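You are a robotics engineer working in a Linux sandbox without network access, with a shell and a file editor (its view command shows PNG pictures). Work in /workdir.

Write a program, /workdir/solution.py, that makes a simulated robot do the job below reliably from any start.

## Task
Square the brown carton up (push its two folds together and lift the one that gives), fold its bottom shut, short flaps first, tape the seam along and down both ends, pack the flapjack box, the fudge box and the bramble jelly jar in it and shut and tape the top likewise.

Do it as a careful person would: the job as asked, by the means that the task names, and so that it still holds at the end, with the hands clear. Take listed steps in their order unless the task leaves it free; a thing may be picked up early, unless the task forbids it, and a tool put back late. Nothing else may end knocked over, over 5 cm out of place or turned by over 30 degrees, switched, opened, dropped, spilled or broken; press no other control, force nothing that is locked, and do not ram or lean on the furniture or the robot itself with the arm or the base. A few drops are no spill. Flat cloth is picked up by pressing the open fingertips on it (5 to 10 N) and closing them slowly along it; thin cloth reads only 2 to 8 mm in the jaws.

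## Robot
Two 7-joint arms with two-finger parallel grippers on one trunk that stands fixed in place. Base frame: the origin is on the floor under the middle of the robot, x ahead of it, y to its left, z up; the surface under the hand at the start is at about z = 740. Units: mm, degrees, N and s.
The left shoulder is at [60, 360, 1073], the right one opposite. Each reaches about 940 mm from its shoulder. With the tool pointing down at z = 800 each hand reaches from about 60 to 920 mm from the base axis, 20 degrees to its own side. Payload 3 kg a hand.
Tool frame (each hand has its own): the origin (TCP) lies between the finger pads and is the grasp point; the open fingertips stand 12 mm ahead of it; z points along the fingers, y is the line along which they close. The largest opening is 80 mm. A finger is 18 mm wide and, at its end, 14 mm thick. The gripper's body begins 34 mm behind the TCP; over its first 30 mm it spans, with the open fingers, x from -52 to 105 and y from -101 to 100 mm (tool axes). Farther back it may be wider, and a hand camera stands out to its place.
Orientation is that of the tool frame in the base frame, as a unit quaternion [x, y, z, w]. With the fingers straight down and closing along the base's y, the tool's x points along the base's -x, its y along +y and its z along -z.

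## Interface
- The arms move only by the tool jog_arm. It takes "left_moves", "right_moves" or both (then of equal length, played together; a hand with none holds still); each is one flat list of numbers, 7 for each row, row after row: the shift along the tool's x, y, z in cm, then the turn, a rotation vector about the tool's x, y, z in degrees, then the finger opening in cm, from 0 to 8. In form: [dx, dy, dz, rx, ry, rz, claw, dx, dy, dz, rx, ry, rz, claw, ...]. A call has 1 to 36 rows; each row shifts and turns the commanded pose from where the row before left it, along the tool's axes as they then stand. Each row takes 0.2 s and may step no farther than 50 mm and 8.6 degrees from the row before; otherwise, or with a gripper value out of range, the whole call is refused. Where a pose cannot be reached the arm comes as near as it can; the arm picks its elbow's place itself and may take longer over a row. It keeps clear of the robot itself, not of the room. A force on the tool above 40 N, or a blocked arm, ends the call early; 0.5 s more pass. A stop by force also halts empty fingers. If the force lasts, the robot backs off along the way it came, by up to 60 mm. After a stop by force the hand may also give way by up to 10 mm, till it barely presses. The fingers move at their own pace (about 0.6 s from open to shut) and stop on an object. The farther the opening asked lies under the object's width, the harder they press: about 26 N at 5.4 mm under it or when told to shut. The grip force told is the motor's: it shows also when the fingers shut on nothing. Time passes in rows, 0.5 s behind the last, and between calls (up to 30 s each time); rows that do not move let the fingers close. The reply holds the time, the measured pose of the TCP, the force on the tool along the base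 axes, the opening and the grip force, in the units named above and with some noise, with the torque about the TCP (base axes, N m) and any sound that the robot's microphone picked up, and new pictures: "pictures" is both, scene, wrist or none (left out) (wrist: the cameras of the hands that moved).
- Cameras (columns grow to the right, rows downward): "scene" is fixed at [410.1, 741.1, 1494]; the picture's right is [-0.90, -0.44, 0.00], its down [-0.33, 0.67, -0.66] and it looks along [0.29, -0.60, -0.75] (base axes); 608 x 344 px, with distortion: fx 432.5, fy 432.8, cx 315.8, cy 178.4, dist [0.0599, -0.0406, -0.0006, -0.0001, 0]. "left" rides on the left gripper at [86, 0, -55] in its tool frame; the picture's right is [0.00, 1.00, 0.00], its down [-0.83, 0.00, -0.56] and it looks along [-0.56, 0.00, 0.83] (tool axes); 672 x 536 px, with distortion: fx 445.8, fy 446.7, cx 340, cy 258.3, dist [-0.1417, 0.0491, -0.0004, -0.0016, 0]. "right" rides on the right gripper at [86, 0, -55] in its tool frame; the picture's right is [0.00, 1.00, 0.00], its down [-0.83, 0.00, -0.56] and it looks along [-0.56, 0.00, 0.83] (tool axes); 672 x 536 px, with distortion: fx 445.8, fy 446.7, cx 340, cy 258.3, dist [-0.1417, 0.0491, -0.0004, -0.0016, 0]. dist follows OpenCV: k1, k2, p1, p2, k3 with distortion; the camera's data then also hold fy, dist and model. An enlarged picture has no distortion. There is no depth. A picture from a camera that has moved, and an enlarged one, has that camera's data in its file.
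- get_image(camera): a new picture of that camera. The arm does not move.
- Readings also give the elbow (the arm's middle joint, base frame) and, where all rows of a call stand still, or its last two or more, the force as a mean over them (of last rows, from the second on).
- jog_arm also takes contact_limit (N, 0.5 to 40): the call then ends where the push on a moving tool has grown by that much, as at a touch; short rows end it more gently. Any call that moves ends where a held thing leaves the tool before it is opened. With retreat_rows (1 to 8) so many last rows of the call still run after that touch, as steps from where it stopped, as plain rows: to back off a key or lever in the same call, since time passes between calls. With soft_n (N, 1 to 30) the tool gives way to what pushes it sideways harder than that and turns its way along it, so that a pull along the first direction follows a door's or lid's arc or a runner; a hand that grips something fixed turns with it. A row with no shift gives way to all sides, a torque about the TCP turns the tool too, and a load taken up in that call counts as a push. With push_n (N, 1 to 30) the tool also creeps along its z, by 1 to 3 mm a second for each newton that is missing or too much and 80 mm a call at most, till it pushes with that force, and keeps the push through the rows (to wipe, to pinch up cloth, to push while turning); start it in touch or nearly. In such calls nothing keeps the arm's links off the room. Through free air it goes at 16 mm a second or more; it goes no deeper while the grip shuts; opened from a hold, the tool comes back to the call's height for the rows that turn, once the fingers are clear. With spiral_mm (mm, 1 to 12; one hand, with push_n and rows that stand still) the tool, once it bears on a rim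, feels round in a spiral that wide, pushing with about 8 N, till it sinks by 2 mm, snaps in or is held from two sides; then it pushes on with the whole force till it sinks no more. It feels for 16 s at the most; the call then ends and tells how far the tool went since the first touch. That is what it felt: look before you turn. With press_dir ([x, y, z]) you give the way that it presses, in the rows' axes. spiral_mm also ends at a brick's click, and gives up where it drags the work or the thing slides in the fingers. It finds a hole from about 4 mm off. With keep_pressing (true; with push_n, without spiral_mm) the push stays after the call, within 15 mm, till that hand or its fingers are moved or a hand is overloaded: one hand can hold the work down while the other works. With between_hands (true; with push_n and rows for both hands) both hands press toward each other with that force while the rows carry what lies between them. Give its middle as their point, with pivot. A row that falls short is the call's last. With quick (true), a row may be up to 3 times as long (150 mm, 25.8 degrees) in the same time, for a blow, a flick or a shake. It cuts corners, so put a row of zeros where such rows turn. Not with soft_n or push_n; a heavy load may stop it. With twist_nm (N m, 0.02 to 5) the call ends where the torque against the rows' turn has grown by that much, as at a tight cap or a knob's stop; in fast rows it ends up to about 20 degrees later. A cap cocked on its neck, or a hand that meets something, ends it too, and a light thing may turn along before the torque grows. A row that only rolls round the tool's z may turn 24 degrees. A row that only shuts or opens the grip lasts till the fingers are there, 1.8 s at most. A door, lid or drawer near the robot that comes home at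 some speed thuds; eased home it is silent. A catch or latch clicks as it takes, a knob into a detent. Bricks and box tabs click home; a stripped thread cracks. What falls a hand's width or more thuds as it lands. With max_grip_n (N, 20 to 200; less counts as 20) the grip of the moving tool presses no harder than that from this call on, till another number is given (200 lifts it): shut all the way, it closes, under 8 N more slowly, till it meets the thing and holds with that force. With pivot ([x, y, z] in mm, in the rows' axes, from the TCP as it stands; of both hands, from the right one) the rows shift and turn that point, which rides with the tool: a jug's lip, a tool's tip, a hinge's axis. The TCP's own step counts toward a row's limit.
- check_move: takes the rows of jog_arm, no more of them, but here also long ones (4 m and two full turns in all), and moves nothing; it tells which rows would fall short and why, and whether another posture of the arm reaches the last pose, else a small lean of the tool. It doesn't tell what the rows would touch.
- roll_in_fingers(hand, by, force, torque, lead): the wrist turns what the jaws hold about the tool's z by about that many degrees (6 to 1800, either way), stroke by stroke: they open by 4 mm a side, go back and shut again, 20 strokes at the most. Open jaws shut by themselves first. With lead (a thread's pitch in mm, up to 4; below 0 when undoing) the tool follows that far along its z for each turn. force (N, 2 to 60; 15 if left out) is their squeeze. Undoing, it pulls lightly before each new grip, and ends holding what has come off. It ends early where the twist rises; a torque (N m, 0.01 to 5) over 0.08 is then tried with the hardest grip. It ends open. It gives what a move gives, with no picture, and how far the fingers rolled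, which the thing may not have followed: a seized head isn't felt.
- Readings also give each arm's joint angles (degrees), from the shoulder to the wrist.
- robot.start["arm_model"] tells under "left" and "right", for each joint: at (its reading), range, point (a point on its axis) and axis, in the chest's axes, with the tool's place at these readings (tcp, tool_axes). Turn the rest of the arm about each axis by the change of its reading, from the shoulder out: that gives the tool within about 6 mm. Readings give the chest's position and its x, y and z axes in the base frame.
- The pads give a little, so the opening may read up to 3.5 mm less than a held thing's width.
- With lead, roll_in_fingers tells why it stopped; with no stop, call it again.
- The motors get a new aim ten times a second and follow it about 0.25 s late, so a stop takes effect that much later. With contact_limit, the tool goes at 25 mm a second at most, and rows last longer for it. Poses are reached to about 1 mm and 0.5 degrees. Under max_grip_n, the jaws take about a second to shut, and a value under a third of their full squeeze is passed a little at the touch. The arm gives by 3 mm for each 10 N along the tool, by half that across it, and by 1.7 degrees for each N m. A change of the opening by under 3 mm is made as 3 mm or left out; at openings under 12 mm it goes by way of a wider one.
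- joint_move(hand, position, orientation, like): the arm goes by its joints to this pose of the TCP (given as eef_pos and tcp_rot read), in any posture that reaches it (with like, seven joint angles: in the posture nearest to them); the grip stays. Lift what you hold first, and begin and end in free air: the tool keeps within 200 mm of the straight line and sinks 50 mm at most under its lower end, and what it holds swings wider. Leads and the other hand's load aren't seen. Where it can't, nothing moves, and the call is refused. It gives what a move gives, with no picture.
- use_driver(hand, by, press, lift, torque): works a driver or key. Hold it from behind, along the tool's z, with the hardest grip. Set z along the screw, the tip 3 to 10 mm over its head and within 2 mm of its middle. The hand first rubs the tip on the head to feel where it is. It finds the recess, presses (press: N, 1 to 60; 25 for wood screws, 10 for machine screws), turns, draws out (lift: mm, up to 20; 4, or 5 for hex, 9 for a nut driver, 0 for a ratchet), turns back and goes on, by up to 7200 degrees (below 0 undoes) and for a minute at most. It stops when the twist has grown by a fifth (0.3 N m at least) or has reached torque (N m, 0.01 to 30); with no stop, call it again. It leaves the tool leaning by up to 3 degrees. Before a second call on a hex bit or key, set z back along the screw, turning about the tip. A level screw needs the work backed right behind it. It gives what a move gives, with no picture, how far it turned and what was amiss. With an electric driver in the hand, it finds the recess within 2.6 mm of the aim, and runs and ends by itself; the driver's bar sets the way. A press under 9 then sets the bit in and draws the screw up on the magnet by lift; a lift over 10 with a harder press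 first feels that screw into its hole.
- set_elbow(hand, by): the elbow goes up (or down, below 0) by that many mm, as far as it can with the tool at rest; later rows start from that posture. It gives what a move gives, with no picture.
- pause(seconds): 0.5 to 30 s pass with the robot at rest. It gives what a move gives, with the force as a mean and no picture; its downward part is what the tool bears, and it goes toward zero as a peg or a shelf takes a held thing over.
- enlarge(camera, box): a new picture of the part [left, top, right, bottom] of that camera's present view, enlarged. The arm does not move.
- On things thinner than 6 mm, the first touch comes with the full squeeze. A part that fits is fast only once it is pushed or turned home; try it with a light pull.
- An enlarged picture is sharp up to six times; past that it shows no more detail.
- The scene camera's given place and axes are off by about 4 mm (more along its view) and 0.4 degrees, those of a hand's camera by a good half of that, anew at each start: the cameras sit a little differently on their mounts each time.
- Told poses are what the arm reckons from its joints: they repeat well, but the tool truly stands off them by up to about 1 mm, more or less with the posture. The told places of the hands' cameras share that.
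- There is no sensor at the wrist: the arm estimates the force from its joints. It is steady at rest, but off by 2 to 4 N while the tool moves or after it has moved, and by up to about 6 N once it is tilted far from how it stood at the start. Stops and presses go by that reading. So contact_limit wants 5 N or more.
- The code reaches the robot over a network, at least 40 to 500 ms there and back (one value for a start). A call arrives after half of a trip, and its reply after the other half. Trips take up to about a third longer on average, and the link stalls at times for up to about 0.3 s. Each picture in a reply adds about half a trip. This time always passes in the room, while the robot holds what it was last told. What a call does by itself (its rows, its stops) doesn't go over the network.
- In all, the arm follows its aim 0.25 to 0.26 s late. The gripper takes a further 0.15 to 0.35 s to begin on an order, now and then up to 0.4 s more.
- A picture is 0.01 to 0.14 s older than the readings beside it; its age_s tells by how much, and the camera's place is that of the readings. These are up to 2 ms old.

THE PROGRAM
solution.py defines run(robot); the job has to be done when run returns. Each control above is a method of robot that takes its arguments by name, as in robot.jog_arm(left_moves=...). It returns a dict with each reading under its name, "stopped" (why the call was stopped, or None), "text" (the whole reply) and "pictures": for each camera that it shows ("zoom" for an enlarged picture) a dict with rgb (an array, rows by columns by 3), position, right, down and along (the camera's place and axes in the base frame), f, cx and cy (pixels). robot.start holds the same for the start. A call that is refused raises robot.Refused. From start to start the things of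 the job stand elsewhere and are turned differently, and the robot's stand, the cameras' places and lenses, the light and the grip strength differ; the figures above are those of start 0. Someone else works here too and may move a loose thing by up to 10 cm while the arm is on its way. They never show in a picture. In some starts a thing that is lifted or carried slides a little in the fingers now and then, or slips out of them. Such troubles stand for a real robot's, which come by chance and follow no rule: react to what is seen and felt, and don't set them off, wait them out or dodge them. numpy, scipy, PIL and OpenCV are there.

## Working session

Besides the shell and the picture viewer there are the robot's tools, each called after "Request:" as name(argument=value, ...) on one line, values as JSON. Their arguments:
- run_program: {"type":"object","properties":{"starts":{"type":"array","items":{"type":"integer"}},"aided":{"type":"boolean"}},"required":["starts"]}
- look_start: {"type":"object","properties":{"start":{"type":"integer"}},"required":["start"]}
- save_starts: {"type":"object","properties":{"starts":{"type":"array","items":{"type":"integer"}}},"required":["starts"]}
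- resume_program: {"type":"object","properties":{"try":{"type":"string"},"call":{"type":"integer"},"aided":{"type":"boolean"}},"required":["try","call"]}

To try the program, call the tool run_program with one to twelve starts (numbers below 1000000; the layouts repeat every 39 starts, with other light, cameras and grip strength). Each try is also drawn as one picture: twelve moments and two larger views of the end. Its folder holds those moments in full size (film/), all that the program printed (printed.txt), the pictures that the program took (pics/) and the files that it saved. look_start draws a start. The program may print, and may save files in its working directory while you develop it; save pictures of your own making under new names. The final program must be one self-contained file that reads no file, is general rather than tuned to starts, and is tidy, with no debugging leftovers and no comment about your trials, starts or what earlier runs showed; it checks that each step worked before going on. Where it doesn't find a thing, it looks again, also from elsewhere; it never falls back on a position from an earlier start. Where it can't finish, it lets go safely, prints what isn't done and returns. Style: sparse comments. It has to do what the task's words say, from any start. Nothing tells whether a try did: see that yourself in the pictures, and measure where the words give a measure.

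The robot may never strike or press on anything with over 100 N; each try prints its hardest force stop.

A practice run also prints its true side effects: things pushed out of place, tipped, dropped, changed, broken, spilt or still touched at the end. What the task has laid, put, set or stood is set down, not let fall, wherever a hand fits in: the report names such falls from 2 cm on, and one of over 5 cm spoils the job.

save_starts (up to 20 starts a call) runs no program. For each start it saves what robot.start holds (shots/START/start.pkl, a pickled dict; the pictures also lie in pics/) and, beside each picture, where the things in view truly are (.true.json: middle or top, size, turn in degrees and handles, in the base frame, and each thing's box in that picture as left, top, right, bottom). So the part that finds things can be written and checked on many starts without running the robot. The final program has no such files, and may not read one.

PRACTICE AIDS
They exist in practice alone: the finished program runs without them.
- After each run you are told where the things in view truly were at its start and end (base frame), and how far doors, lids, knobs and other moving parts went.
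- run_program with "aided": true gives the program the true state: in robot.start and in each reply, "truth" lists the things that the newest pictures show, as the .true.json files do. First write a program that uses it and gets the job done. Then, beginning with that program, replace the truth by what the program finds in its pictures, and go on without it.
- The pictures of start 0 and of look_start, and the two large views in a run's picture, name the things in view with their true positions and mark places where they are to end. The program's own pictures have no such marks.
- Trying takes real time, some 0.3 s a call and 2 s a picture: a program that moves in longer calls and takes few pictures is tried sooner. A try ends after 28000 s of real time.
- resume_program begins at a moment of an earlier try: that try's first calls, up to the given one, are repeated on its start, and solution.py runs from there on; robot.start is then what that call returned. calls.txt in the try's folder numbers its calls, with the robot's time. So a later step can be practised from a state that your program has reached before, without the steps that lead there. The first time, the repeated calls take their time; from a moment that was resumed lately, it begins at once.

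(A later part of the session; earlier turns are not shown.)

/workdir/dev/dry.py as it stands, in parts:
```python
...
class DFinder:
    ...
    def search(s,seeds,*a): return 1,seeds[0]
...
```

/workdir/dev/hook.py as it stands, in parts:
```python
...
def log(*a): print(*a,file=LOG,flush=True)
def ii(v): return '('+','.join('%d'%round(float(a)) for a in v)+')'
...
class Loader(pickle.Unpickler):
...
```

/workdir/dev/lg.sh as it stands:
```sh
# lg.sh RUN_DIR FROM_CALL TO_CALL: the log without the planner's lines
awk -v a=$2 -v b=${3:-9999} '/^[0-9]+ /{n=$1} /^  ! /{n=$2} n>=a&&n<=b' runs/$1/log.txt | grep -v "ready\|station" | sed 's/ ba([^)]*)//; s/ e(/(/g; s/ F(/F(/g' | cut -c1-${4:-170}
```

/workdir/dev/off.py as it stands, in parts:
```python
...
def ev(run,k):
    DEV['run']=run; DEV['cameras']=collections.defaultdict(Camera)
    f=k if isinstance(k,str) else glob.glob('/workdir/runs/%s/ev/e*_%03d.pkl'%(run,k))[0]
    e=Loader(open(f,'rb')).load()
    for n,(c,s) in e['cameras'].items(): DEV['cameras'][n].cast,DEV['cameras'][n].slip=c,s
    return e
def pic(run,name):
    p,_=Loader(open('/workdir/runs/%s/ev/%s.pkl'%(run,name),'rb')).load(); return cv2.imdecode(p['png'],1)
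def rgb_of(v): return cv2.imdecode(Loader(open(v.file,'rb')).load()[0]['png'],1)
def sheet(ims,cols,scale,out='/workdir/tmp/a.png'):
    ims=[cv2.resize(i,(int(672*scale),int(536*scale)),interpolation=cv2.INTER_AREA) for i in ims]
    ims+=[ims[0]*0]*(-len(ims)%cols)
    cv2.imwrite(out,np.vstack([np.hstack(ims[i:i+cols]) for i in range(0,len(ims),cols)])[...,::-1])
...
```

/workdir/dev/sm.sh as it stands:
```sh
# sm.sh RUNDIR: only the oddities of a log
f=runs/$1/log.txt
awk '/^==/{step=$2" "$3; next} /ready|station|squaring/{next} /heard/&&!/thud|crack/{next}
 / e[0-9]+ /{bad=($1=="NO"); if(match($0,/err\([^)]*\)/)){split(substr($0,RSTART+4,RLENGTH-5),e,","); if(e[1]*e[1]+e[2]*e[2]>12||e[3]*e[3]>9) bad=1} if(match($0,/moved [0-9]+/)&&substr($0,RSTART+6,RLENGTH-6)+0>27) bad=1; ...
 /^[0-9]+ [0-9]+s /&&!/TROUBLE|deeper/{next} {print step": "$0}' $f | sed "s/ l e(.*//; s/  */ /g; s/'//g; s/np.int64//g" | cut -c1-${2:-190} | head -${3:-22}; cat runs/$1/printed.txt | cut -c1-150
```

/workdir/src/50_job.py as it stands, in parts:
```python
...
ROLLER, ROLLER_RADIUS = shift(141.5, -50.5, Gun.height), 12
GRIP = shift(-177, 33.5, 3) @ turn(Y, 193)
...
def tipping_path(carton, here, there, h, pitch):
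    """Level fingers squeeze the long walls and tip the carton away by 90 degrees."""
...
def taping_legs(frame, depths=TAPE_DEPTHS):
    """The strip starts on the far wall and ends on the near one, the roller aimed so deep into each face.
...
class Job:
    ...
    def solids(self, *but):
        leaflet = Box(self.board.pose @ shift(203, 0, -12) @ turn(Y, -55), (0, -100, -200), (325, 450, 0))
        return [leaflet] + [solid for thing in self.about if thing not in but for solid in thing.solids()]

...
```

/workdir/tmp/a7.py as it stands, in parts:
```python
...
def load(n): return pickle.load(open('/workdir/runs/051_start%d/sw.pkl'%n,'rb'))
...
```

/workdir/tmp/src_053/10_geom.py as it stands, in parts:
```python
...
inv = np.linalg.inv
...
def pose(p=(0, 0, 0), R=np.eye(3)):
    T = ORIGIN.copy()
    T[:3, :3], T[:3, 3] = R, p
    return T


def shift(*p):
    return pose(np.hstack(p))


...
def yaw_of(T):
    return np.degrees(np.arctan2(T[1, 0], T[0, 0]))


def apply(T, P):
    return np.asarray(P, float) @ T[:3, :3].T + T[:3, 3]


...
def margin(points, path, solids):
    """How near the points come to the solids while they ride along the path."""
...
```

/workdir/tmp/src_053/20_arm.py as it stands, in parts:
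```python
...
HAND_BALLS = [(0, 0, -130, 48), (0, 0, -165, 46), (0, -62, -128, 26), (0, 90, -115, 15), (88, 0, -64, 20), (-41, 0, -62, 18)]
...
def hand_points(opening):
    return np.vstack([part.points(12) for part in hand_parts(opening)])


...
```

```bash
cd /workdir; sh dev/sm.sh 055_start68 200 40; echo; cat src/10_geom.py | sed -n 1,173p
```

```text
2 make_room: room bramble jelly jar 141 [left, right] False
8 tape: refused it found no way there; nothing moved
8 tape: astray 15
9 tip_over: astray 13
9 tip_over: astray 20
10 tip_over: ! 150 jog_arm stopped in row 6 (left hand): the force on the tool passed its limit at 40 N (the readings are from after the {}
10 tip_over: 150 431s TROUBLE (trying) a move was stopped in row 6 (left hand): the force on the tool passed its limit at 40 N (the readings are from after the stop)
10 tip_over: astray 14
10 tip_over: NO 156 e32 find carton [None] err(0.7,0.4,89.3) (-1,0,0,0,0)
10 tip_over: NO 160 e33 find carton [None] err(0.7,0.4,89.3) (-1,0,0,0,0)
10 tip_over: astray 20
10 tip_over: NO 164 e34 find carton [None] err(0.7,0.4,89.3) (-1,0,0,0,0)
10 tip_over: 164 460s TROUBLE the carton did not tip over
10 tip_over: ! 171 jog_arm stopped in row 6 (left hand): the force on the tool passed its limit at 40 N (the readings are from after the {}
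10 tip_over: 171 480s TROUBLE (trying) a move was stopped in row 6 (left hand): the force on the tool passed its limit at 40 N (the readings are from after the stop)
10 tip_over: astray 14
10 tip_over: NO 177 e36 find carton [None] err(0.7,0.4,89.3) (-1,0,0,0,0)
10 tip_over: NO 181 e37 find carton [None] err(0.7,0.4,89.3) (-1,0,0,0,0)
10 tip_over: astray 21
10 tip_over: NO 185 e38 find carton [None] err(0.7,0.4,89.3) (-1,0,0,0,0)
10 tip_over: 185 509s TROUBLE the carton did not tip over
10 tip_over: ! 192 jog_arm stopped in row 6 (left hand): the force on the tool passed its limit at 40 N (the readings are from after the {}
10 tip_over: 192 528s TROUBLE (trying) a move was stopped in row 6 (left hand): the force on the tool passed its limit at 40 N (the readings are from after the stop)
10 tip_over: astray 14
10 tip_over: NO 198 e40 find carton [None] err(0.7,0.4,89.3) (-1,0,0,0,0)
10 tip_over: NO 202 e41 find carton [None] err(0.7,0.4,89.3) (-1,0,0,0,0)
10 tip_over: astray 21
10 tip_over: NO 206 e42 find carton [None] err(0.7,0.4,89.3) (-1,0,0,0,0)
10 tip_over: 206 556s TROUBLE the carton did not tip over
10 tip_over: end call 210 real 1294 s cpu 204
Stopped: the carton did not tip over. Not done: turn the carton over, pack the flapjack box, pack the fudge box, pack the bramble jelly jar, fold the 

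"""Square a carton up, shut and tape its bottom, pack three goods, shut and tape its top."""
import collections
import contextlib
import copy
import itertools
from functools import lru_cache, partial

import cv2
import numpy as np
from scipy.optimize import least_squares
from scipy.spatial.transform import Rotation

X, Y, Z = np.eye(3)
ORIGIN = np.eye(4)
HANDS = ('left', 'right')
SIDE = {'left': 1, 'right': -1}
OTHER = {'left': 'right', 'right': 'left'}
inv = np.linalg.inv


class Trouble(Exception):
    pass


class Dropped(Trouble):
    pass


class NoWay(Trouble):
    pass


class Stopped(Trouble):
    pass


# Geometry. A pose is a 4 x 4 matrix; lengths are in mm, angles in degrees.

def vec(*a):
    return np.array(a, float)


def sin(a):
    return np.sin(np.radians(a))


def cos(a):
    return np.cos(np.radians(a))


def unit(v):
    return np.asarray(v, float) / np.linalg.norm(v)


def wrap(a, period=360):
    return (a + period / 2) % period - period / 2


def pose(p=(0, 0, 0), R=np.eye(3)):
    T = ORIGIN.copy()
    T[:3, :3], T[:3, 3] = R, p
    return T


def shift(*p):
    return pose(np.hstack(p))


def turn(axis, angle):
    return pose(R=cv2.Rodrigues(axis * np.radians(angle))[0])


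def facing(z, x):
    z = unit(z)
    x = unit(x - z * (z @ x))
    return pose(R=np.column_stack([x, np.cross(z, x), z]))


def planar(x, y, yaw, z=0):
    return shift(x, y, z) @ turn(Z, yaw)


def yaw_of(T):
    return np.degrees(np.arctan2(T[1, 0], T[0, 0]))


def apply(T, P):
    return np.asarray(P, float) @ T[:3, :3].T + T[:3, 3]


def rotvec(A, B):
    return cv2.Rodrigues(A[:3, :3].T @ B[:3, :3])[0].ravel()


def blend(A, B, t):
    return pose(A[:3, 3] + t * (B[:3, 3] - A[:3, 3]), A[:3, :3] @ cv2.Rodrigues(t * rotvec(A, B))[0])


def raised(T, z):
    T = T.copy()
    T[2, 3] = z
    return T


def corners(lo, hi):
    return np.array(list(itertools.product(*zip(lo, hi))), float)


def dense(paths, step, swing):
    """Cuts paths of equal length into steps together; also gives each step's leg."""
    out, legs = {h: [p[0]] for h, p in paths.items()}, [0]
    for k in range(1, len(next(iter(paths.values())))):
        n = max(max(np.linalg.norm(p[k][:3, 3] - p[k - 1][:3, 3]) / step,
                    np.degrees(np.linalg.norm(rotvec(p[k - 1], p[k]))) / swing) for p in paths.values())
        n = max(1, int(np.ceil(n)))
        legs += [k] * n
        for h, p in paths.items():
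            out[h] += [blend(p[k - 1], p[k], i / n) for i in range(1, n + 1)]
    return out, legs


class Box:
    def __init__(self, T, lo, hi):
        self.pose, self.lo, self.hi = T, vec(*lo), vec(*hi)

    def moved(self, T):
        solid = copy.copy(self)
        solid.pose = T @ self.pose
        return solid

    def wire(self):
        """84 points along the edges."""
        P = apply(self.pose, corners(self.lo, self.hi))
        return np.linspace(P[[0, 0, 0, 3, 3, 3, 5, 5, 5, 6, 6, 6]], P[[1, 2, 4, 1, 2, 7, 1, 4, 7, 2, 4, 7]], 7).reshape(-1, 3)

    def beyond(self, P):
        return np.maximum(self.lo[:, None] - P, P - self.hi[:, None])

    def distance(self, P):
        back = self.pose[:3, :3].T
        d = self.beyond(back @ P.reshape(-1, 3).T - back @ self.pose[:3, 3:])
        return (np.sqrt((np.maximum(d, 0) ** 2).sum(0)) + np.minimum(d.max(0), 0)).reshape(P.shape[:-1])

    def points(self, step):
        ticks = [np.linspace(a, b, int((b - a) / step) + 2) for a, b in zip(self.lo, self.hi)]
        P = apply(self.pose, np.stack(np.meshgrid(*ticks), -1).reshape(-1, 3))
        return P[np.abs(self.distance(P)) < step / 4]


class Can(Box):
    def __init__(self, T, radius, bottom, top):
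        super().__init__(T, (-radius, -radius, bottom), (radius, radius, top))

    def wire(self):
        a, r = np.arange(84) * 360 / 42, self.hi[0]
        return apply(self.pose, np.c_[r * cos(a), r * sin(a), np.repeat([self.lo[2], self.hi[2]], 42)])

    def beyond(self, P):
        return np.stack([np.hypot(P[0], P[1]) - self.hi[0], super().beyond(P)[2]])


def margin(points, path, solids):
    """How near the points come to the solids while they ride along the path."""
    P = np.array([apply(T, points) for T in dense({0: path}, 20, 12)[0][0]])
    middles, least = P.mean(1), np.inf
    radius = np.linalg.norm(P[0] - middles[0], axis=1).max()
    for solid in sorted(solids, key=lambda s: s.distance(middles).min()):
        least = solid.distance(P[solid.distance(middles) - radius < least]).min(initial=least)
    return least


def apart(A, B, lever=2.5):
    return np.linalg.norm(A[:2, 3] - B[:2, 3]) + lever * abs(wrap(yaw_of(A) - yaw_of(B)))
```

```bash
cd /workdir; awk '/^== 9/,/^== 11/' runs/055_start68/log.txt | cut -c1-230 | head -34; sed -n 148,153p runs/055_start68/calls.txt | cut -c1-300; ls runs/055_start68 runs/055_start68/ev | head -30; ls runs/055_start68/ev | tail -50 | tr '\n' ' '
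```

```text
== 9 tip_over call 132 real 961 cpu 175
    ready 0 [0.76] [('r', '(-112,15,134,150,128,48,-43)'), ('l',)]
    astray 13
    136 e28 confirm carton 2.6 0.5 0.50 184 3.0 199 err(1.4,0.3,0.2)  
138 396s squeezed l e(2,7,0) F(6,10,-1) r e(-2,-5,0) F(-5,-14,2) | br(-7,88,132) ba(-58,-68,131) 162.0 90 bbf=90 fbf=90 ftf=1 lbf=90 lw=89 rbf=90 rw=89
139 402s turned l e(2,6,1) F(5,10,-1) r e(-1,-6,-1) F(-5,-12,0) | br(-10,89,126) ba(-59,-67,127) -42.0 90 bbf=90 fbf=90 ftf=1 lbf=90 lw=89 rbf=90 rw=89
    ready 0 [1.0] [('l',)]
    ready 0 [1.0] [('r', '(-53,-54,63,133,60,78,-68)')]
    astray 20
    145 e29 find carton ['0.4 0.64 463'] err(0.2,-0.0,0.2)  (-1,90,90,90,90)
    145 e30   (0,0,0,0,0)
145 417s tipped l e(0,0,1) F(0,1,-4) r e(0,0,0) F(-1,1,-1) | br(-10,89,119) ba(-60,-67,118) -108.0 91 bbf=90 fbf=90 ftf=1 lbf=90 lw=89 rbf=90 rw=89
== 10 tip_over call 145 real 1030 cpu 178
    ready 0 [0.68] [('l',), ('r', '(-108,7,127,147,128,54,-41)')]
    149 e31 confirm carton 4.7 0.6 0.75 167 8.9 149 err(0.2,-0.0,0.2)  
  ! 150 jog_arm stopped in row 6 (left hand): the force on the tool passed its limit at 40 N (the readings are from after the  {}
150 431s TROUBLE (trying) a move was stopped in row 6 (left hand): the force on the tool passed its limit at 40 N (the readings are from after the stop) l e(0,0,0) F(0,-1,0) r e(0,0,0) F(0,0,-1) | br(-10,89,119) ba(-60,-67,118) -1
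    ready 0 [1.0] [('l',)]
    ready 0 [0.73] [('r',)]
    astray 14
    NO 156 e32 find carton [None] err(0.7,0.4,89.3)  (-1,0,0,0,0)
    ready 0 [1.0] [('l',)]
    ready 2 [0.0, 0.31, 1.0] [('r',)]
    NO 160 e33 find carton [None] err(0.7,0.4,89.3)  (-1,0,0,0,0)
    ready 0 [1.0] [('l',)]
    ready 0 [1.0] [('r', '(-78,-15,83,117,32,67,-98)')]
    astray 20
    NO 164 e34 find carton [None] err(0.7,0.4,89.3)  (-1,0,0,0,0)
164 460s TROUBLE the carton did not tip over l e(1,1,-1) F(-1,1,-4) r e(0,0,0) F(-3,1,-1) | br(-10,89,119) ba(-60,-67,118) -108.0 91 bbf=90 fbf=90 ftf=1 lbf=90 lw=89 rbf=90 rw=89
    ready 0 [0.66] [('r', '(-108,7,127,147,129,54,-42)'), ('l',)]
    170 e35 confirm carton 0.7 0.9 0.64 131 10.8 122 err(0.4,-0.7,-0.2)  
  ! 171 jog_arm stopped in row 6 (left hand): the force on the tool passed its limit at 40 N (the readings are from after the  {}
171 480s TROUBLE (trying) a move was stopped in row 6 (left hand): the force on the tool passed its limit at 40 N (the readings are from after the stop) l e(0,0,0) F(2,-2,-2) r e(0,0,0) F(1,0,-2) | br(-10,89,119) ba(-60,-67,118) -
    ready 0 [1.0] [('l',)]
148 427.6 s get_image
149 431.1 s jog_arm
150 433.4 s jog_arm
151 435.7 s jog_arm
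152 440.3 s jog_arm
153 440.7 s get_image
runs/055_start68:
calls.txt
ev
film
film.png
log.txt
pics
printed.txt
solution.py
st

runs/055_start68/ev:
e012_001.pkl
e012_002.pkl
e012_003.pkl
e012_004.pkl
e012_005.pkl
e014_006.pkl
e022_007.pkl
e026_008.pkl
e037_009.pkl
e041_010.pkl
e050_011.pkl
e050_012.pkl
e054_013.pkl
e062_014.pkl
e062_015.pkl
e066_016.pkl
e074_017.pkl
e074_018.pkl
v037_right.pkl v040_left.pkl v041_right.pkl v048_left.pkl v050_right.pkl v053_left.pkl v054_right.pkl v060_left.pkl v062_right.pkl v065_left.pkl v066_right.pkl v072_left.pkl v074_right.pkl v077_left.pkl v078_right.pkl v089_left.pkl v091_right.pkl v093_right.pkl v096_right.pkl v103_left.pkl v130_left.pkl v132_right.pkl v135_left.pkl v136_right.pkl v143_left.pkl v145_right.pkl v148_left.pkl v149_right.pkl v154_left.pkl v156_right.pkl v158_left.pkl v160_right.pkl v162_left.pkl v164_right.pkl v169_left.pkl v170_right.pkl v175_left.pkl v177_right.pkl v179_left.pkl v181_right.pkl v183_left.pkl v185_right.pkl v190_left.pkl v191_right.pkl v196_left.pkl v198_right.pkl v200_left.pkl v202_right.pkl v204_left.pkl v206_right.pkl 
```

```bash
cd /workdir; cat > tmp/c9.py <<'E'
exec(open('/workdir/dev/off.py').read())
run='055_start68'
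sheet([pic(run,n) for n in ('v148_left','v149_right','v154_left','v156_right')],2,.8)
E
python3 tmp/c9.py; ls runs/055_start68/film; grep -n "" runs/055_start68/calls.txt | sed -n 1,3p
```

```text
00_0s.png
01_58s.png
02_80s.png
03_118s.png
04_144s.png
05_180s.png
06_214s.png
07_267s.png
08_322s.png
09_406s.png
10_482s.png
11_569s.png
1:1 8.2 s jog_arm
2:2 8.6 s get_image
3:3 11.0 s jog_arm
```

View /workdir/tmp/a.png

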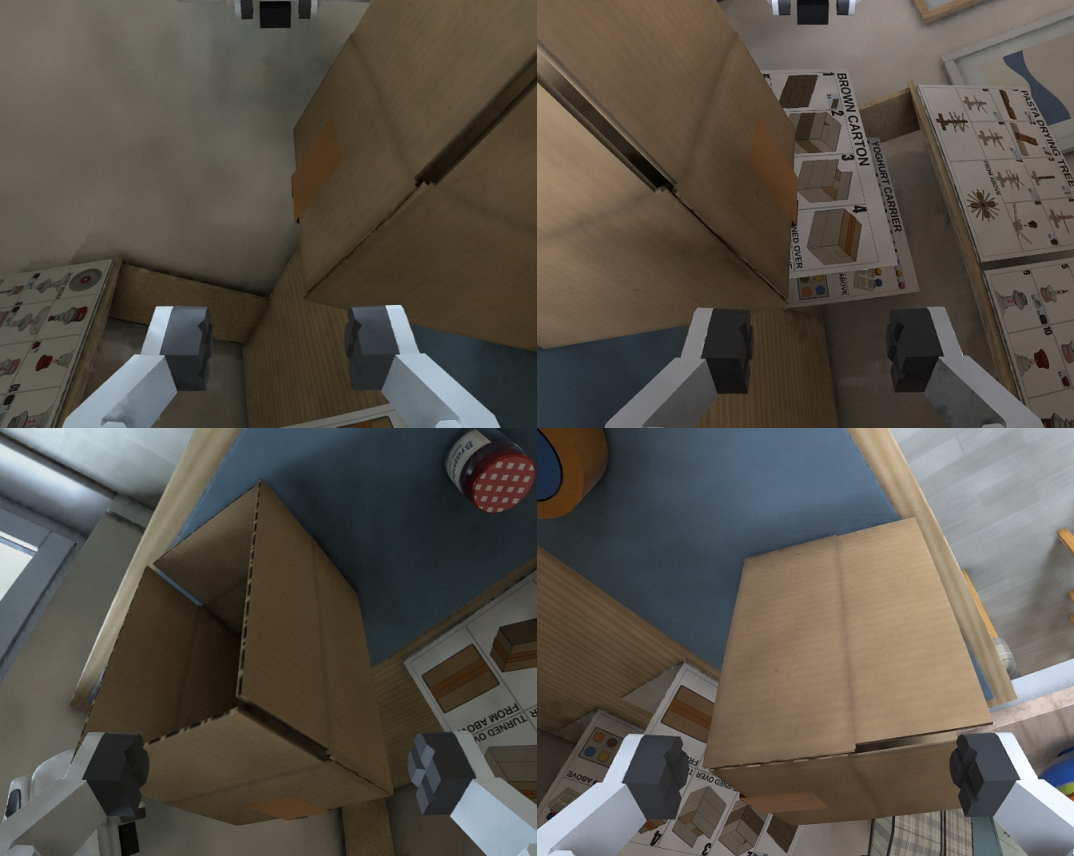

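```bash
cd /workdir; cat > tmp/c9.py <<'E'
exec(open('/workdir/dev/off.py').read())
run='055_start68'; DEV['run']=run
n,step,aim,opening,T,d,cams=Loader(open('/workdir/runs/%s/st/10.pkl'%run,'rb')).load()
c,work=d['carton'],d['work']; B=d['board'].pose
print(ii(apply(inv(B),work[:3,3])),yaw_of(inv(B)@work))
for g in d['goods']: print(g.name,ii(apply(inv(B),g.pose[:3,3])),ii(apply(inv(B),[v for k,v in T.items() if g.name in k][0]['centre'])))
path=tipping_path(c,c.pose,work,'left',-65)
for g in d['goods']:
    print(g.name,[round(margin(hand_points(40),[a,b],g.solids())) for a,b in zip(path,path[1:])])
    print([ (b,round(margin([b[:3]],path[:2],g.solids())-b[3])) for b in HAND_BALLS[:6]])
P=path[1]; print(ii(apply(inv(B),P[:3,3])),(inv(B)@P)[:3,:3].round(2)); print('jar in tool',ii(apply(inv(P),d['goods'][2].pose[:3,3]+63*Z)))
E
python3 tmp/c9.py
```

```text
(-35,10,0) -17.999999999999993
flapjack box (60,414,0) (61,416,17)
fudge box (-106,411,0) (-106,413,15)
bramble jelly jar (6,261,0) (6,261,31)
flapjack box [163, 163, 190, 192, 196, 201, 207, 212, 216, 209, 201, 195, 193, 180, 164, 164]
[((0, 0, -130, 48), 134), ((0, 0, -165, 46), 113), ((0, -62, -128, 26), 193), ((0, 90, -115, 15), 150), ((88, 0, -64, 20), 252), ((-41, 0, -62, 18), 200)]
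fudge box [128, 128, 154, 156, 157, 159, 164, 169, 174, 178, 181, 183, 180, 170, 169, 169]
[((0, 0, -130, 48), 125), ((0, 0, -165, 46), 109), ((0, -62, -128, 26), 200), ((0, 90, -115, 15), 112), ((88, 0, -64, 20), 207), ((-41, 0, -62, 18), 209)]
bramble jelly jar [9, 9, 30, 32, 44, 58, 71, 75, 68, 60, 52, 49, 46, 36, 25, 25]
[((0, 0, -130, 48), 37), ((0, 0, -165, 46), 43), ((0, -62, -128, 26), 115), ((0, 90, -115, 15), 12), ((88, 0, -64, 20), 128), ((-41, 0, -62, 18), 59)]
(-22,132,136) [[-0.9 -0.4 -0.1]
 [ 0.1  0.1 -1. ]
 [ 0.4 -0.9 -0.1]]
jar in tool (-49,71,-124)
```

View /workdir/runs/055_start68/film/10_482s.png

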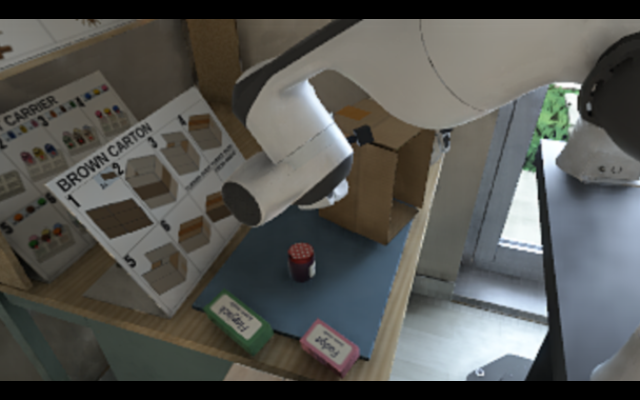

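```bash
cd /workdir; awk '/^== 1 /,/^== 4/' runs/055_start61/log.txt | sed 's/ l e(.*|/ |/' | cut -c1-200 | head -44; echo; awk '/^== 11/,/^== 13/' runs/055_start53/log.txt | sed 's/ l e(.*|/ |/'| cut -c1-200 | head -24
```

```text
== 1 choose_station call 12 real 174 cpu 27
    station (-104,115,0) 42 0 0.17
    station (-104,130,0) 42 3 0.39
== 2 make_room call 12 real 200 cpu 27
    room flapjack box 40 ['left', 'right'] True
    ready 3 [0.0, 0.0, 0.0, 1.0] [('l',)]
    14 e6 find flapjack box ['0.9 0.89 92'] err(0.0,-0.5,-0.3)  (0,0,0)
    ready 0 [0.0] None
    ready 0 [1.0] [('l',)]
    ready 1 [0.09, 0.99] [('r',)]
    ready 0 [0.99] [('r',)]
    19 e7 confirm flapjack box 1.9 0.6 0.99 101 2.2 100 err(-1.1,-0.3,-0.1)  
23 90s flapjack box 49.7 39.8 | br(1,100,2) ba(1,-60,11) -135.0 0 lw=2 rw=2
    ready 0 [1.0] [('r', '(16,52,-12,49,10,80,97)')]
26 99s down | br(1,100,2) ba(1,-60,11) -135.0 0 lw=2 rw=2
29 104s placed | br(1,100,2) ba(1,-60,11) -135.0 0 lw=2 rw=2
    ready 0 [0.0, 0.0, 0.0, 0.0, 0.0, 0.0, 0.0, 0.0, 0.0, 0.0] None
    ready 0 [1.0] [('l',)]
    ready 1 [0.09, 0.75] [('r', '(-29,-29,-23,142,-12,65,-50)')]
    ready 0 [0.0, 0.0, 0.0, 0.0, 0.0, 0.0, 0.0, 0.0, 0.0, 0.0] None
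    ready 0 [0.99] [('r',)]
    33 e8 find flapjack box ['0.5 1.00 104'] err(1.2,-0.6,0.1)  (0,0,0)
    room fudge box 28 ['left', 'right'] True
    ready 1 [0.0, 1.0] [('l',)]
    35 e9 find fudge box ['0.6 1.00 86'] err(-0.0,-1.3,0.1)  (0,0,0)
    ready 0 [0.0] None
    ready 0 [1.0] [('l',)]
    ready 1 [0.09, 0.99] [('r',)]
    ready 0 [1.0] [('l', '(18,43,32,80,-23,64,-151)')]
    40 e10 confirm fudge box 1.8 0.8 0.88 75 2.8 76 err(-0.4,-0.7,-0.2)  
44 142s fudge box 47.7 39.6 | br(1,100,2) ba(1,-60,11) -135.0 0 lw=2 rw=2
    ready 0 [1.0] [('l',)]
47 149s down | br(1,100,2) ba(1,-60,11) -135.0 0 lw=2 rw=2
50 154s placed | br(1,100,2) ba(1,-60,11) -135.0 0 lw=2 rw=2
    ready 0 [1.0] [('l',)]
    52 e11 find fudge box ['0.7 0.99 84'] err(-0.3,0.7,0.2)  (0,0,0)
    room bramble jelly jar 112 ['right'] False
== 3 square_up call 52 real 378 cpu 150
    squaring 0 -15 (-104,130,0) () 0 1.00 0.00
    squaring 0 -15 (-120,115,0) () 0 1.00 0.00
    squaring 0 -18 (-104,130,0) () 0 1.07 0.00
    squaring 0 -18 (-120,115,0) () 0 1.07 0.00
    squaring 0 -33 (-104,130,0) () 0 0.78 0.00
    squaring 0 -33 (-120,115,0) () 0 0.78 0.00

== 11 make_room call 171 real 1154 cpu 229
    room flapjack box 36 ['left', 'right'] False
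    room fudge box 5 ['left', 'right'] True
    ready 0 [1.0] [('l',)]
    173 e37 find fudge box ['0.7 1.00 86'] err(0.3,-0.6,-0.7)  (0,0,0)
    ready 0 [1.0] [('l',)]
    176 e38 confirm fudge box 1.9 0.6 1.00 68 2.4 68 err(-0.2,-0.9,-0.5)  
180 462s fudge box 47.7 37.6 | br(-160,221,52) ba(-49,99,52) -4.0 90 bbf=90 btf=1 fbf=90 lbf=90 lw=89 rbf=90 rw=89
    ready 0 [0.0] None
    ready 0 [1.0] [('l',)]
    ready 1 [0.55, 1.0] [('r',)]
    ready 0 [0.0] None
182 468s TROUBLE the arms have no way to their next move | br(-160,221,52) ba(-49,99,52) -4.0 90 bbf=90 btf=1 fbf=90 lbf=90 lw=89 rbf=90 rw=89
    ready 0 [1.0] [('l',)]
187 477s down | br(-160,221,52) ba(-49,99,52) -4.0 90 bbf=90 btf=1 fbf=90 lbf=90 lw=89 rbf=90 rw=89
190 483s put back | br(-160,221,52) ba(-49,99,52) -4.0 90 bbf=90 btf=1 fbf=90 lbf=90 lw=89 rbf=90 rw=89
    room flapjack box 36 ['left', 'right'] False
    room fudge box 7 ['left', 'right'] True
    ready 0 [1.0] [('l', '(24,45,22,73,-25,71,-50)')]
    192 e39 find fudge box ['0.7 1.00 86'] err(0.8,-0.2,-1.0)  (0,0,0)
    ready 0 [1.0] [('l',)]
    195 e40 confirm fudge box 1.8 0.7 1.00 67 2.2 68 err(0.4,-0.5,-0.9)  
199 504s fudge box 47.7 37.7 | br(-160,221,52) ba(-49,99,52) -4.0 90 bbf=90 btf=1 fbf=90 lbf=90 lw=89 rbf=90 rw=89
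    ready 0 [0.0] None
```

```bash
cd /workdir; awk '/^== 3 /,/^== 4/' runs/055_start62/log.txt | cut -c1-250 | sed 's/ l e(.*|/ |/' | head -30; echo; awk '/^== 18/,0' runs/055_start96/log.txt | grep -v station | sed 's/ ba([^)]*)//; s/ e(/(/g; s/ F(/F(/g; s/ [blrf]bf=90//g' | cut -c1-170 | head -64
```

```text
== 3 square_up call 31 real 286 cpu 138
    squaring 0 -14 (-104,115,0) () 0 1.00 0.00
    squaring 0 -14 (-120,115,0) () 0 1.00 0.00
    squaring 0 -18 (-104,115,0) () 0 1.07 0.00
    squaring 0 -18 (-120,115,0) () 0 1.07 0.00
    squaring 0 -33 (-104,115,0) () 0 0.77 0.00
    squaring 0 -33 (-120,115,0) () 0 0.77 0.00
    squaring 0 0 (-104,115,0) () 0 0.95 0.00
    squaring 0 0 (-120,115,0) () 0 0.95 0.00
    squaring 0 -48 (-104,115,0) ('left', 'right') 0 0.16 0.00
    squaring 0 -48 (-120,115,0) ('left', 'right') 0 0.16 0.00
    squaring -20 -14 (-104,115,0) () 0 1.07 0.00
    squaring -20 -14 (-120,115,0) () 0 1.07 0.00
    squaring -20 -18 (-104,115,0) () 0 1.07 0.00
    squaring -20 -18 (-120,115,0) () 0 1.07 0.00
    squaring -20 -33 (-104,115,0) () 0 0.79 0.00
    squaring -20 -33 (-120,115,0) () 0 0.79 0.00
    squaring -20 0 (-104,115,0) ('left',) 0 0.68 0.00
    squaring -20 0 (-120,115,0) ('left',) 0 0.68 0.00
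    squaring -20 -48 (-104,115,0) ('left', 'right') 0 0.41 0.00
    squaring -20 -48 (-120,115,0) ('left', 'right') 0 0.41 0.00
    squaring -75 -14 (-104,115,0) () 0 1.55 0.00
    squaring -75 -14 (-120,115,0) () 0 1.55 0.00
    squaring -75 -18 (-104,115,0) () 0 1.92 0.00
    squaring -75 -18 (-120,115,0) () 0 1.92 0.00
    squaring -75 -33 (-104,115,0) () 0 0.93 0.00
    squaring -75 -33 (-120,115,0) () 0 0.93 0.00
    squaring -75 0 (-104,115,0) () 0 0.86 0.00
    squaring -75 0 (-120,115,0) () 0 0.86 0.00
    squaring -75 -48 (-104,115,0) ('right',) 0 1.02 0.00

== 18 tape call 291 real 1576 cpu 161
    ready 0 [0.67] [('r',)]
    293 e62 find tape gun ['0.6 0.92 119'] err(-0.2,0.8,0.3)  
    ready 0 [1.0] [('r', '(39,16,-11,118,3,63,-31)', '(65,26,-65,113,23,71,-16)')]
    297 e63 confirm tape gun 0.9 1.2 1.00 66 1.0 66 err(-0.1,1.1,0.3)  
  ! 301 swerve right (48,44,-44,115,39,52,-25) (65,18,-65,109,15,77,-11) (56,34,-53,117,30,59,-20) other (81,-45,-58,150,-41,51,-2)
  ! 301 jog_arm stopped in row 5 (right hand): the held thing left the tool; the commanded pose is now the measured one {}
301 671s TROUBLE a move was stopped in row 5 (right hand): the held thing left the tool l(1,0,0)F(1,1,-1) r(0,0,0)F(-1,-1,-11) | br(-37,88,52) -17.0 90 btf=45 ftf=44 ltf=
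    ready 0 [0.74] [('r',)]
    305 e64 find tape gun ['0.6 0.70 90'] err(0.0,1.5,0.4) moved 11 
    ready 0 [0.74] [('r',)]
    308 e65 confirm tape gun 0.5 1.2 1.00 66 0.6 66 err(0.1,1.5,0.4)  
312 689s tape gun 21.8 31.0 l(1,0,0)F(0,2,0) r(-1,0,0)F(-1,2,-15) | br(-37,88,52) -17.0 90 btf=45 ftf=43 ltf=87 lw=90 rtf=87 rw=90
    ready 0 [0.66] [('r', '(26,38,-18,88,129,77,70)'), ('l', '(118,12,-80,142,10,13,14)')]
    315 e66 confirm carton 2.6 2.6 0.34 108 25.2 75 err(-1.4,-0.3,-0.6)  
317 701s hold l(1,-1,5)F(0,2,13) r(0,0,0)F(0,-2,-4) | br(-37,88,52) -17.0 90 btf=87 ftf=87 ltf=90 lw=90 rtf=90 rw=90
  ! 318 jog_arm  {'heard': 'rip'}
318 703s come l(0,-1,4)F(0,0,0) r(1,-1,3)F(0,0,0) | br(-39,88,52) -18.0 90 btf=87 ftf=88 ltf=90 lw=90 rtf=90 rw=90
319 705s deeper l(-1,0,4)F(-6,1,1) r(5,-3,8)F(9,-4,11) | br(-50,93,52) -17.0 90 btf=88 ftf=89 ltf=90 lw=90 rtf=90 rw=90
320 706s deeper l(-1,0,3)F(-6,2,-1) r(5,-4,9)F(11,-5,10) | br(-50,93,52) -17.0 90 btf=88 ftf=89 ltf=90 lw=90 rtf=90 rw=90
321 706s deeper l(-1,0,3)F(-6,2,0) r(6,-4,9)F(13,-5,10) | br(-50,93,52) -17.0 90 btf=88 ftf=89 ltf=90 lw=90 rtf=90 rw=90
322 707s far l(-1,0,4)F(-5,1,-3) r(6,-4,9)F(9,-4,8) | br(-53,94,52) -17.0 90 btf=88 ftf=89 ltf=90 lw=90 rtf=90 rw=90
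  ! 323 jog_arm  {'heard': 'rip'}
323 709s up l(-1,-1,3)F(-6,2,0) r(1,-2,-1)F(1,-2,-3) | br(-56,95,52) -17.0 90 btf=88 ftf=89 ltf=90 lw=90 rtf=90 rw=90
324 714s over l(-1,-1,3)F(-4,1,-1) r(0,-1,0)F(2,0,-2) | br(-56,95,52) -17.0 90 btf=88 ftf=89 ltf=90 lw=90 rtf=90 rw=90
  ! 325 jog_arm  {'heard': 'snap, rip'}
325 717s begin l(-1,-1,3)F(-4,1,-1) r(2,-2,0)F(4,-2,-4) | br(-56,95,52) -17.0 90 btf=88 ftf=89 ltf=90 lw=90 rtf=90 rw=90
  ! 328 jog_arm  {'heard': 'snap, rip, snap, rip'}
328 729s along l(-1,-1,2)F(-3,-2,-3) r(2,-1,2)F(1,-1,3) | br(-127,135,52) -33.0 90 btf=42 ftf=90 ltf=90 lw=90 rtf=90 rw=90
330 735s deeper l(1,2,2)F(1,3,-6) r(-1,1,1)F(-2,1,2) | br(-127,134,52) -33.0 90 btf=59 ftf=90 ltf=90 lw=90 rtf=90 rw=90
331 736s deeper l(1,2,2)F(1,2,-6) r(-1,1,1)F(-3,2,5) | br(-126,134,52) -33.0 90 btf=59 ftf=90 ltf=90 lw=90 rtf=90 rw=90
332 736s deeper l(1,1,2)F(1,1,-6) r(-1,1,1)F(-3,0,2) | br(-126,134,52) -33.0 90 btf=59 ftf=90 ltf=90 lw=90 rtf=90 rw=90
333 737s near l(1,1,2)F(0,0,-7) r(-1,0,0)F(-2,0,3) | br(-126,134,52) -33.0 90 btf=59 ftf=90 ltf=90 lw=90 rtf=90 rw=90
334 739s down l(1,2,2)F(1,1,-6) r(0,0,2)F(-4,1,7) | br(-126,134,52) -33.0 90 btf=68 ftf=90 ltf=90 lw=90 rtf=90 rw=90
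335 741s deeper l(1,1,3)F(0,1,-5) r(3,-1,2)F(1,-1,6) | br(-126,134,52) -33.0 90 btf=58 ftf=88 ltf=90 lw=90 rtf=90 rw=90
336 742s deeper l(0,1,2)F(-1,1,-5) r(4,-2,1)F(4,-3,2) | br(-127,134,52) -33.0 90 btf=47 ftf=90 ltf=90 lw=90 rtf=90 rw=90
337 743s deeper l(0,1,2)F(0,1,-6) r(2,-1,3)F(0,-2,7) | br(-127,134,52) -33.0 90 btf=47 ftf=90 ltf=90 lw=90 rtf=90 rw=90
  ! 338 jog_arm  {'heard': 'snap'}
338 744s cut l(0,1,2)F(-1,0,-6) r(3,-1,3)F(0,-1,7) | br(-127,134,52) -33.0 90 btf=47 ftf=90 ltf=90 lw=90 rtf=90 rw=90
  ! 341 jog_arm  {'heard': 'thud, thud'}
    ready 0 [0.85] [('r', '(-114,-18,114,109,16,77,-11)')]
    refused it found no way there; nothing moved
    refused it found no way there; nothing moved
    astray 12
348 759s down l(0,0,0)F(0,-2,-10) r(1,0,9)F(-9,4,14) | br(-173,362,-750) 116.0 0 btf=47 ftf=88 ltf=90 lw=90 rtf=90 rw=90
351 765s put back l(1,0,0)F(0,-2,-11) r(0,0,1)F(-2,3,-9) | br(-173,362,-750) 116.0 0 btf=47 ftf=88 ltf=90 lw=90 rtf=90 rw=90
    ready 0 [1.0] [('l',)]
    ready 0 [1.0] [('r', '(-114,26,142,149,-15,40,-16)')]
    astray 12
    355 e67 find carton ['1.6 0.37 237'] err(483.9,301.1,64.0) moved 383 (0,90,90,90,90)
    355 e68   (0,0,0,0,0)
355 770s taped l(0,-1,0)F(0,-1,-11) r(0,0,0)F(0,1,-6) | br(-173,362,-750) 116.0 0 btf=47 ftf=88 ltf=90 lw=90 rtf=90 rw=90
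355 770s TROUBLE the tape does not lie along the seam and down both ends l(0,-1,0)F(0,-1,-11) r(0,0,0)F(0,1,-6) | br(-173,362,-750) 116.0 0 btf=47 ftf=88 ltf=90 lw=90 rtf
357 774s TROUBLE there is no place on the board where both arms can work l(0,0,0)F(1,-1,-11) r(0,0,0)F(-1,2,-8) | br(-173,362,-750) 116.0 0 btf=47 ftf=88 ltf=90 lw=90 rtf
    ready 0 [1.0] [('l',)]
    ready 4 [-14.32, -12.66, -1.17, -1.26, 0.74] [('r',)]
end call 361 real 1910 s cpu 170
```

```bash
cd /workdir; grep -n -A22 "def gun_grip\|def held_gun" tmp/src_052/*.py | cut -d- -f3- | cut -c1-170; grep -h "grip \|held" runs/052_*/log.txt | cut -c1-150 | head -40; ls runs/052_start46/ev | grep right | tr '\n' ' '
```

```text
tmp/src_052/40_vision.py:254:    def held_gun(self, gun, T):
        """The gun's middle as it sits in the right hand, near the pose T that it should have; from the outline of its handle."""
        finder = Finder(gun, [self.view('right', hide_load=False)])
        seeds = [(T @ gun.grip @ turn(Z, twist) @ inv(gun.grip), (sag, 0)) for twist in np.arange(-15, 16, 1.5) for sag in range(-8, 29, 4)]
        best = max(seeds, key=lambda seed: finder.score(wires(gun.marks(*seed)))[0])
        found, = fit([(finder, *best, (100, 5))], leeway=15, reaches=(16, 12, 8, 6, 4))
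        self.bot.note('held', '%.1f' % yaw_of(inv(T) @ found.pose), ii(found.form), '%.1f %.2f %d' % found[2:])
        return gun.middle(*(found[:2] if found.share > .25 else (T, gun.form)))

    def stayed(self, carton, before):
        """For each number of the carton's form: whether the views fit better with that flap, or the whole carton, as it was."""
        def rate(thing, form):
            finder = Finder(thing, carton.views)
            found, = fit([(finder, carton.pose, form, thing.doubt)], reaches=(7, 4, 3))
            strange = sum((view.shadow(thing.marks(*found[:2])) * (m < -.3)).sum() for view, m in zip(finder.views, finder.maps))
            return vec(found.count, -strange)

        bar, was = rate(carton, carton.form) + (12, -600), (0, *before.up * 2)
        if before.lying != carton.lying:
            return np.full(5, all(rate(before, before.form) > bar))
        return np.array([abs(was[k] - carton.form[k]) > 25 and all(rate(carton, np.where(np.arange(5) == k, was, carton.form)) > bar)
                         for k in range(5)])


tmp/src_052/50_job.py:570:    def gun_grip(self):
        """The hand from the roller, as the gun now sits in the fingers."""
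        hand = self.bot.measured('right')
        roller = self.eyes.held_gun(self.gun, hand @ inv(ROLLER @ GRIP)) @ shift(0, 0, -Gun.height) @ ROLLER
        slid = np.linalg.norm((roller - hand @ inv(GRIP))[:3, 3])
        self.bot.note('slid %.1f' % slid)
        if slid > 35:
            raise Trouble('the tape gun has slid in the fingers')
        return GRIP if slid < 8 else inv(roller) @ hand

    def lay_tape(self):
        """True if the tape was heard to unwind on every face and to be cut. Where it is not heard, the gun presses harder."""
        bot, carton = self.bot, self.carton
        self.approach(carton, lambda: in_turns(taping_legs(carton.frame).values()), {'left': 80})
        self.feel_load(22)
        paces = {'above': 45, 'come': 30, 'far': 5, 'aside': 30, 'along': 10, 'near': 4, 'off': 20, 'let go': 40, 'leave': 30}
        faces = {'far': 'far', 'up': 'far', 'begin': 'seam', 'along': 'seam', 'near': 'near', 'down': 'near', 'cut': 'blade'}
        depths, whole = dict(TAPE_DEPTHS), True
        legs = partial(taping_legs, carton.frame, depths, self.gun_grip())
        for name in legs():
            h, path = legs()[name]
            bot.go(h, *path, grip={'above': 80, 'aside': 70}.get(name), step=paces.get(name, 8), swing=5 if h == 'right' else 8)
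            while name in faces and ('snap' if name == 'cut' else 'rip') not in bot.now.get('heard', ''):
    held -0.8 (1,0) 15.0 0.68 21
    held -0.9 (0,0) 15.0 0.73 24
    held -1.0 (4,0) 15.0 0.70 21
    held -1.1 (1,0) 15.0 0.86 24
  ! 101 jog_arm stopped in row 11 (right hand): the held thing left the tool; the commanded pose is now the measured one {'heard': 'thud'}
101 257s TROUBLE a move was stopped in row 11 (right hand): the held thing left the tool l e(0,0,0) F(2,1,0) r e(0,0,0) F(2,-2,2) | br(-51,92,131) ba(
    held -0.6 (-1,0) 6.8 0.79 26
    held -0.7 (0,0) 15.0 0.81 26
    held -1.4 (7,0) 15.0 0.43 13
    held -1.4 (7,0) 15.0 0.41 12
    held -1.4 (8,0) 15.0 0.43 12
    held -0.9 (1,0) 15.0 0.77 24
    held -0.8 (1,0) 15.0 0.78 25
    held -0.8 (3,0) 15.0 0.77 24
    held -0.3 (2,0) 15.0 0.74 23
    held -0.4 (3,0) 15.0 0.71 22
v000_right.pkl v008_right.pkl v010_right.pkl v012_right.pkl v016_right.pkl v027_right.pkl v033_right.pkl v042_right.pkl v046_right.pkl v054_right.pkl v058_right.pkl v066_right.pkl v070_right.pkl v083_right.pkl v085_right.pkl v088_right.pkl v099_right.pkl v127_right.pkl v131_right.pkl v140_right.pkl v144_right.pkl v148_right.pkl v152_right.pkl v161_right.pkl v165_right.pkl v173_right.pkl v185_right.pkl v203_right.pkl v220_right.pkl v237_right.pkl v247_right.pkl v255_right.pkl v259_right.pkl v272_right.pkl v274_right.pkl v278_right.pkl v286_right.pkl v315_right.pkl 
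```

```bash
cd /workdir; grep -B1 "held " runs/052_*/log.txt | grep confirm | awk '{print $1,$2,$3}' | tr '\n' ';'; cat > tmp/c9.py <<'E'
exec(open('/workdir/dev/off.py').read())
import re
ims=[]
for f in sorted(glob.glob('/workdir/runs/052_*/log.txt')):
    L=open(f).read().splitlines(); run=f.split('/')[-2]
    for i,l in enumerate(L):
        if l.strip().startswith('held '):
            n=int(re.search(r'\d+',[x for x in L[:i] if 'confirm' in x][-1]).group())+1
            try: ims.append(pic(run,'v%03d_right'%n)); print(run,n,l)
            except Exception as e: print(e)
sheet(ims[:6],3,.62)
E
python3 tmp/c9.py
```

```text
runs/052_start42/log.txt- 113 e25;runs/052_start42/log.txt- 281 e58;runs/052_start46/log.txt- 98 e22;runs/052_start46/log.txt- 285 e60;runs/052_start51/log.txt- 97 e23;runs/052_start57/log.txt- 103 e24;runs/052_start57/log.txt- 289 e62;runs/052_start62/log.txt- 137 e30;runs/052_start62/log.txt- 175 e33;runs/052_start62/log.txt- 213 e36;runs/052_start73/log.txt- 93 e22;runs/052_start77/log.txt- 136 e29;runs/052_start77/log.txt- 174 e32;runs/052_start77/log.txt- 212 e35;052_start42 114     held -0.8 (1,0) 15.0 0.68 21
052_start42 282     held -0.9 (0,0) 15.0 0.73 24
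052_start46 99     held -1.0 (4,0) 15.0 0.70 21
052_start46 286     held -1.1 (1,0) 15.0 0.86 24
052_start57 104     held -0.6 (-1,0) 6.8 0.79 26
052_start57 290     held -0.7 (0,0) 15.0 0.81 26
052_start62 138     held -1.4 (7,0) 15.0 0.43 13
052_start62 176     held -1.4 (7,0) 15.0 0.41 12
052_start62 214     held -1.4 (8,0) 15.0 0.43 12
052_start73 94     held -0.9 (1,0) 15.0 0.77 24
[Errno 2] No such file or directory: '/workdir/runs/052_start73/ev/v262_right.pkl'
052_start77 137     held -0.8 (3,0) 15.0 0.77 24
052_start77 175     held -0.3 (2,0) 15.0 0.74 23
052_start77 213     held -0.4 (3,0) 15.0 0.71 22
```

View /workdir/tmp/a.png

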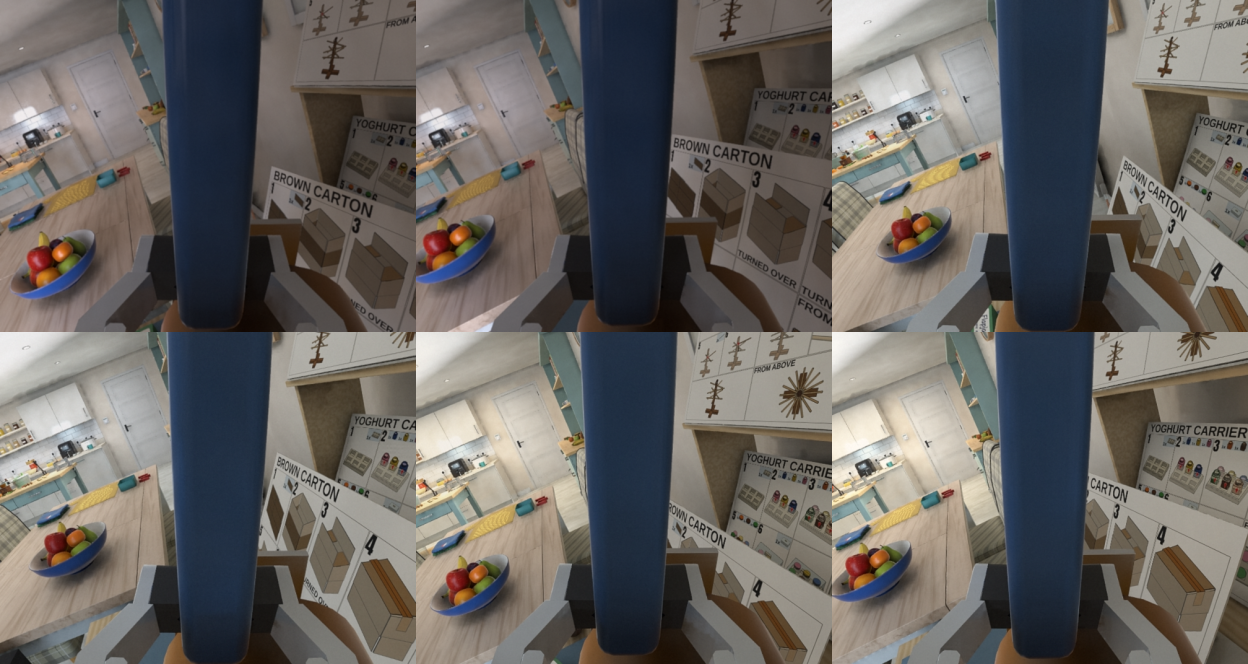

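```bash
cd /workdir; cat > tmp/c9.py <<'E'
exec(open('/workdir/dev/off.py').read())
import re
ims=[]
for f in sorted(glob.glob('/workdir/runs/055_*/log.txt')):
    L=open(f).read().splitlines(); run=f.split('/')[-2]
    for i,l in enumerate(L):
        if re.match(r'\d+ \d+s hold',l):
            k=int(re.search(r' e(\d+) ',[x for x in L[:i] if 'confirm carton' in x][-1]).group(1))
            e=ev(run,k); fr=e['thing'].frame
            hand=taping_legs(fr)['come'][1][0]; G=hand@inv(ROLLER@GRIP)@shift(0,0,29); t=e['TR']['tape gun']
            print(run,k,ii(apply(inv(G),t['centre'])),t['yaw'],t.get('tilt'),'exp',round(yaw_of(G)), [x.split()[4] for x in L[:i] if ' tape gun 2' in x and 'find' not in x][-1:], [x.split()[5] for x in L[:i] if 's tape gun 2' in x][-1:])
            if run.endswith('96') or len(ims)<2: ims.append(rgb_of(e['args'][0][0]))
sheet(ims[:4],2,.7)
E
python3 tmp/c9.py
```

```text
Traceback (most recent call last):
  File "/workdir/tmp/c9.py", line 10, in <module>
    hand=taping_legs(fr)['come'][1][0]; G=hand@inv(ROLLER@GRIP)@shift(0,0,29); t=e['TR']['tape gun']
                                                                                 ~~~~~~~^^^^^^^^^^^^
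KeyError: 'tape gun'
```

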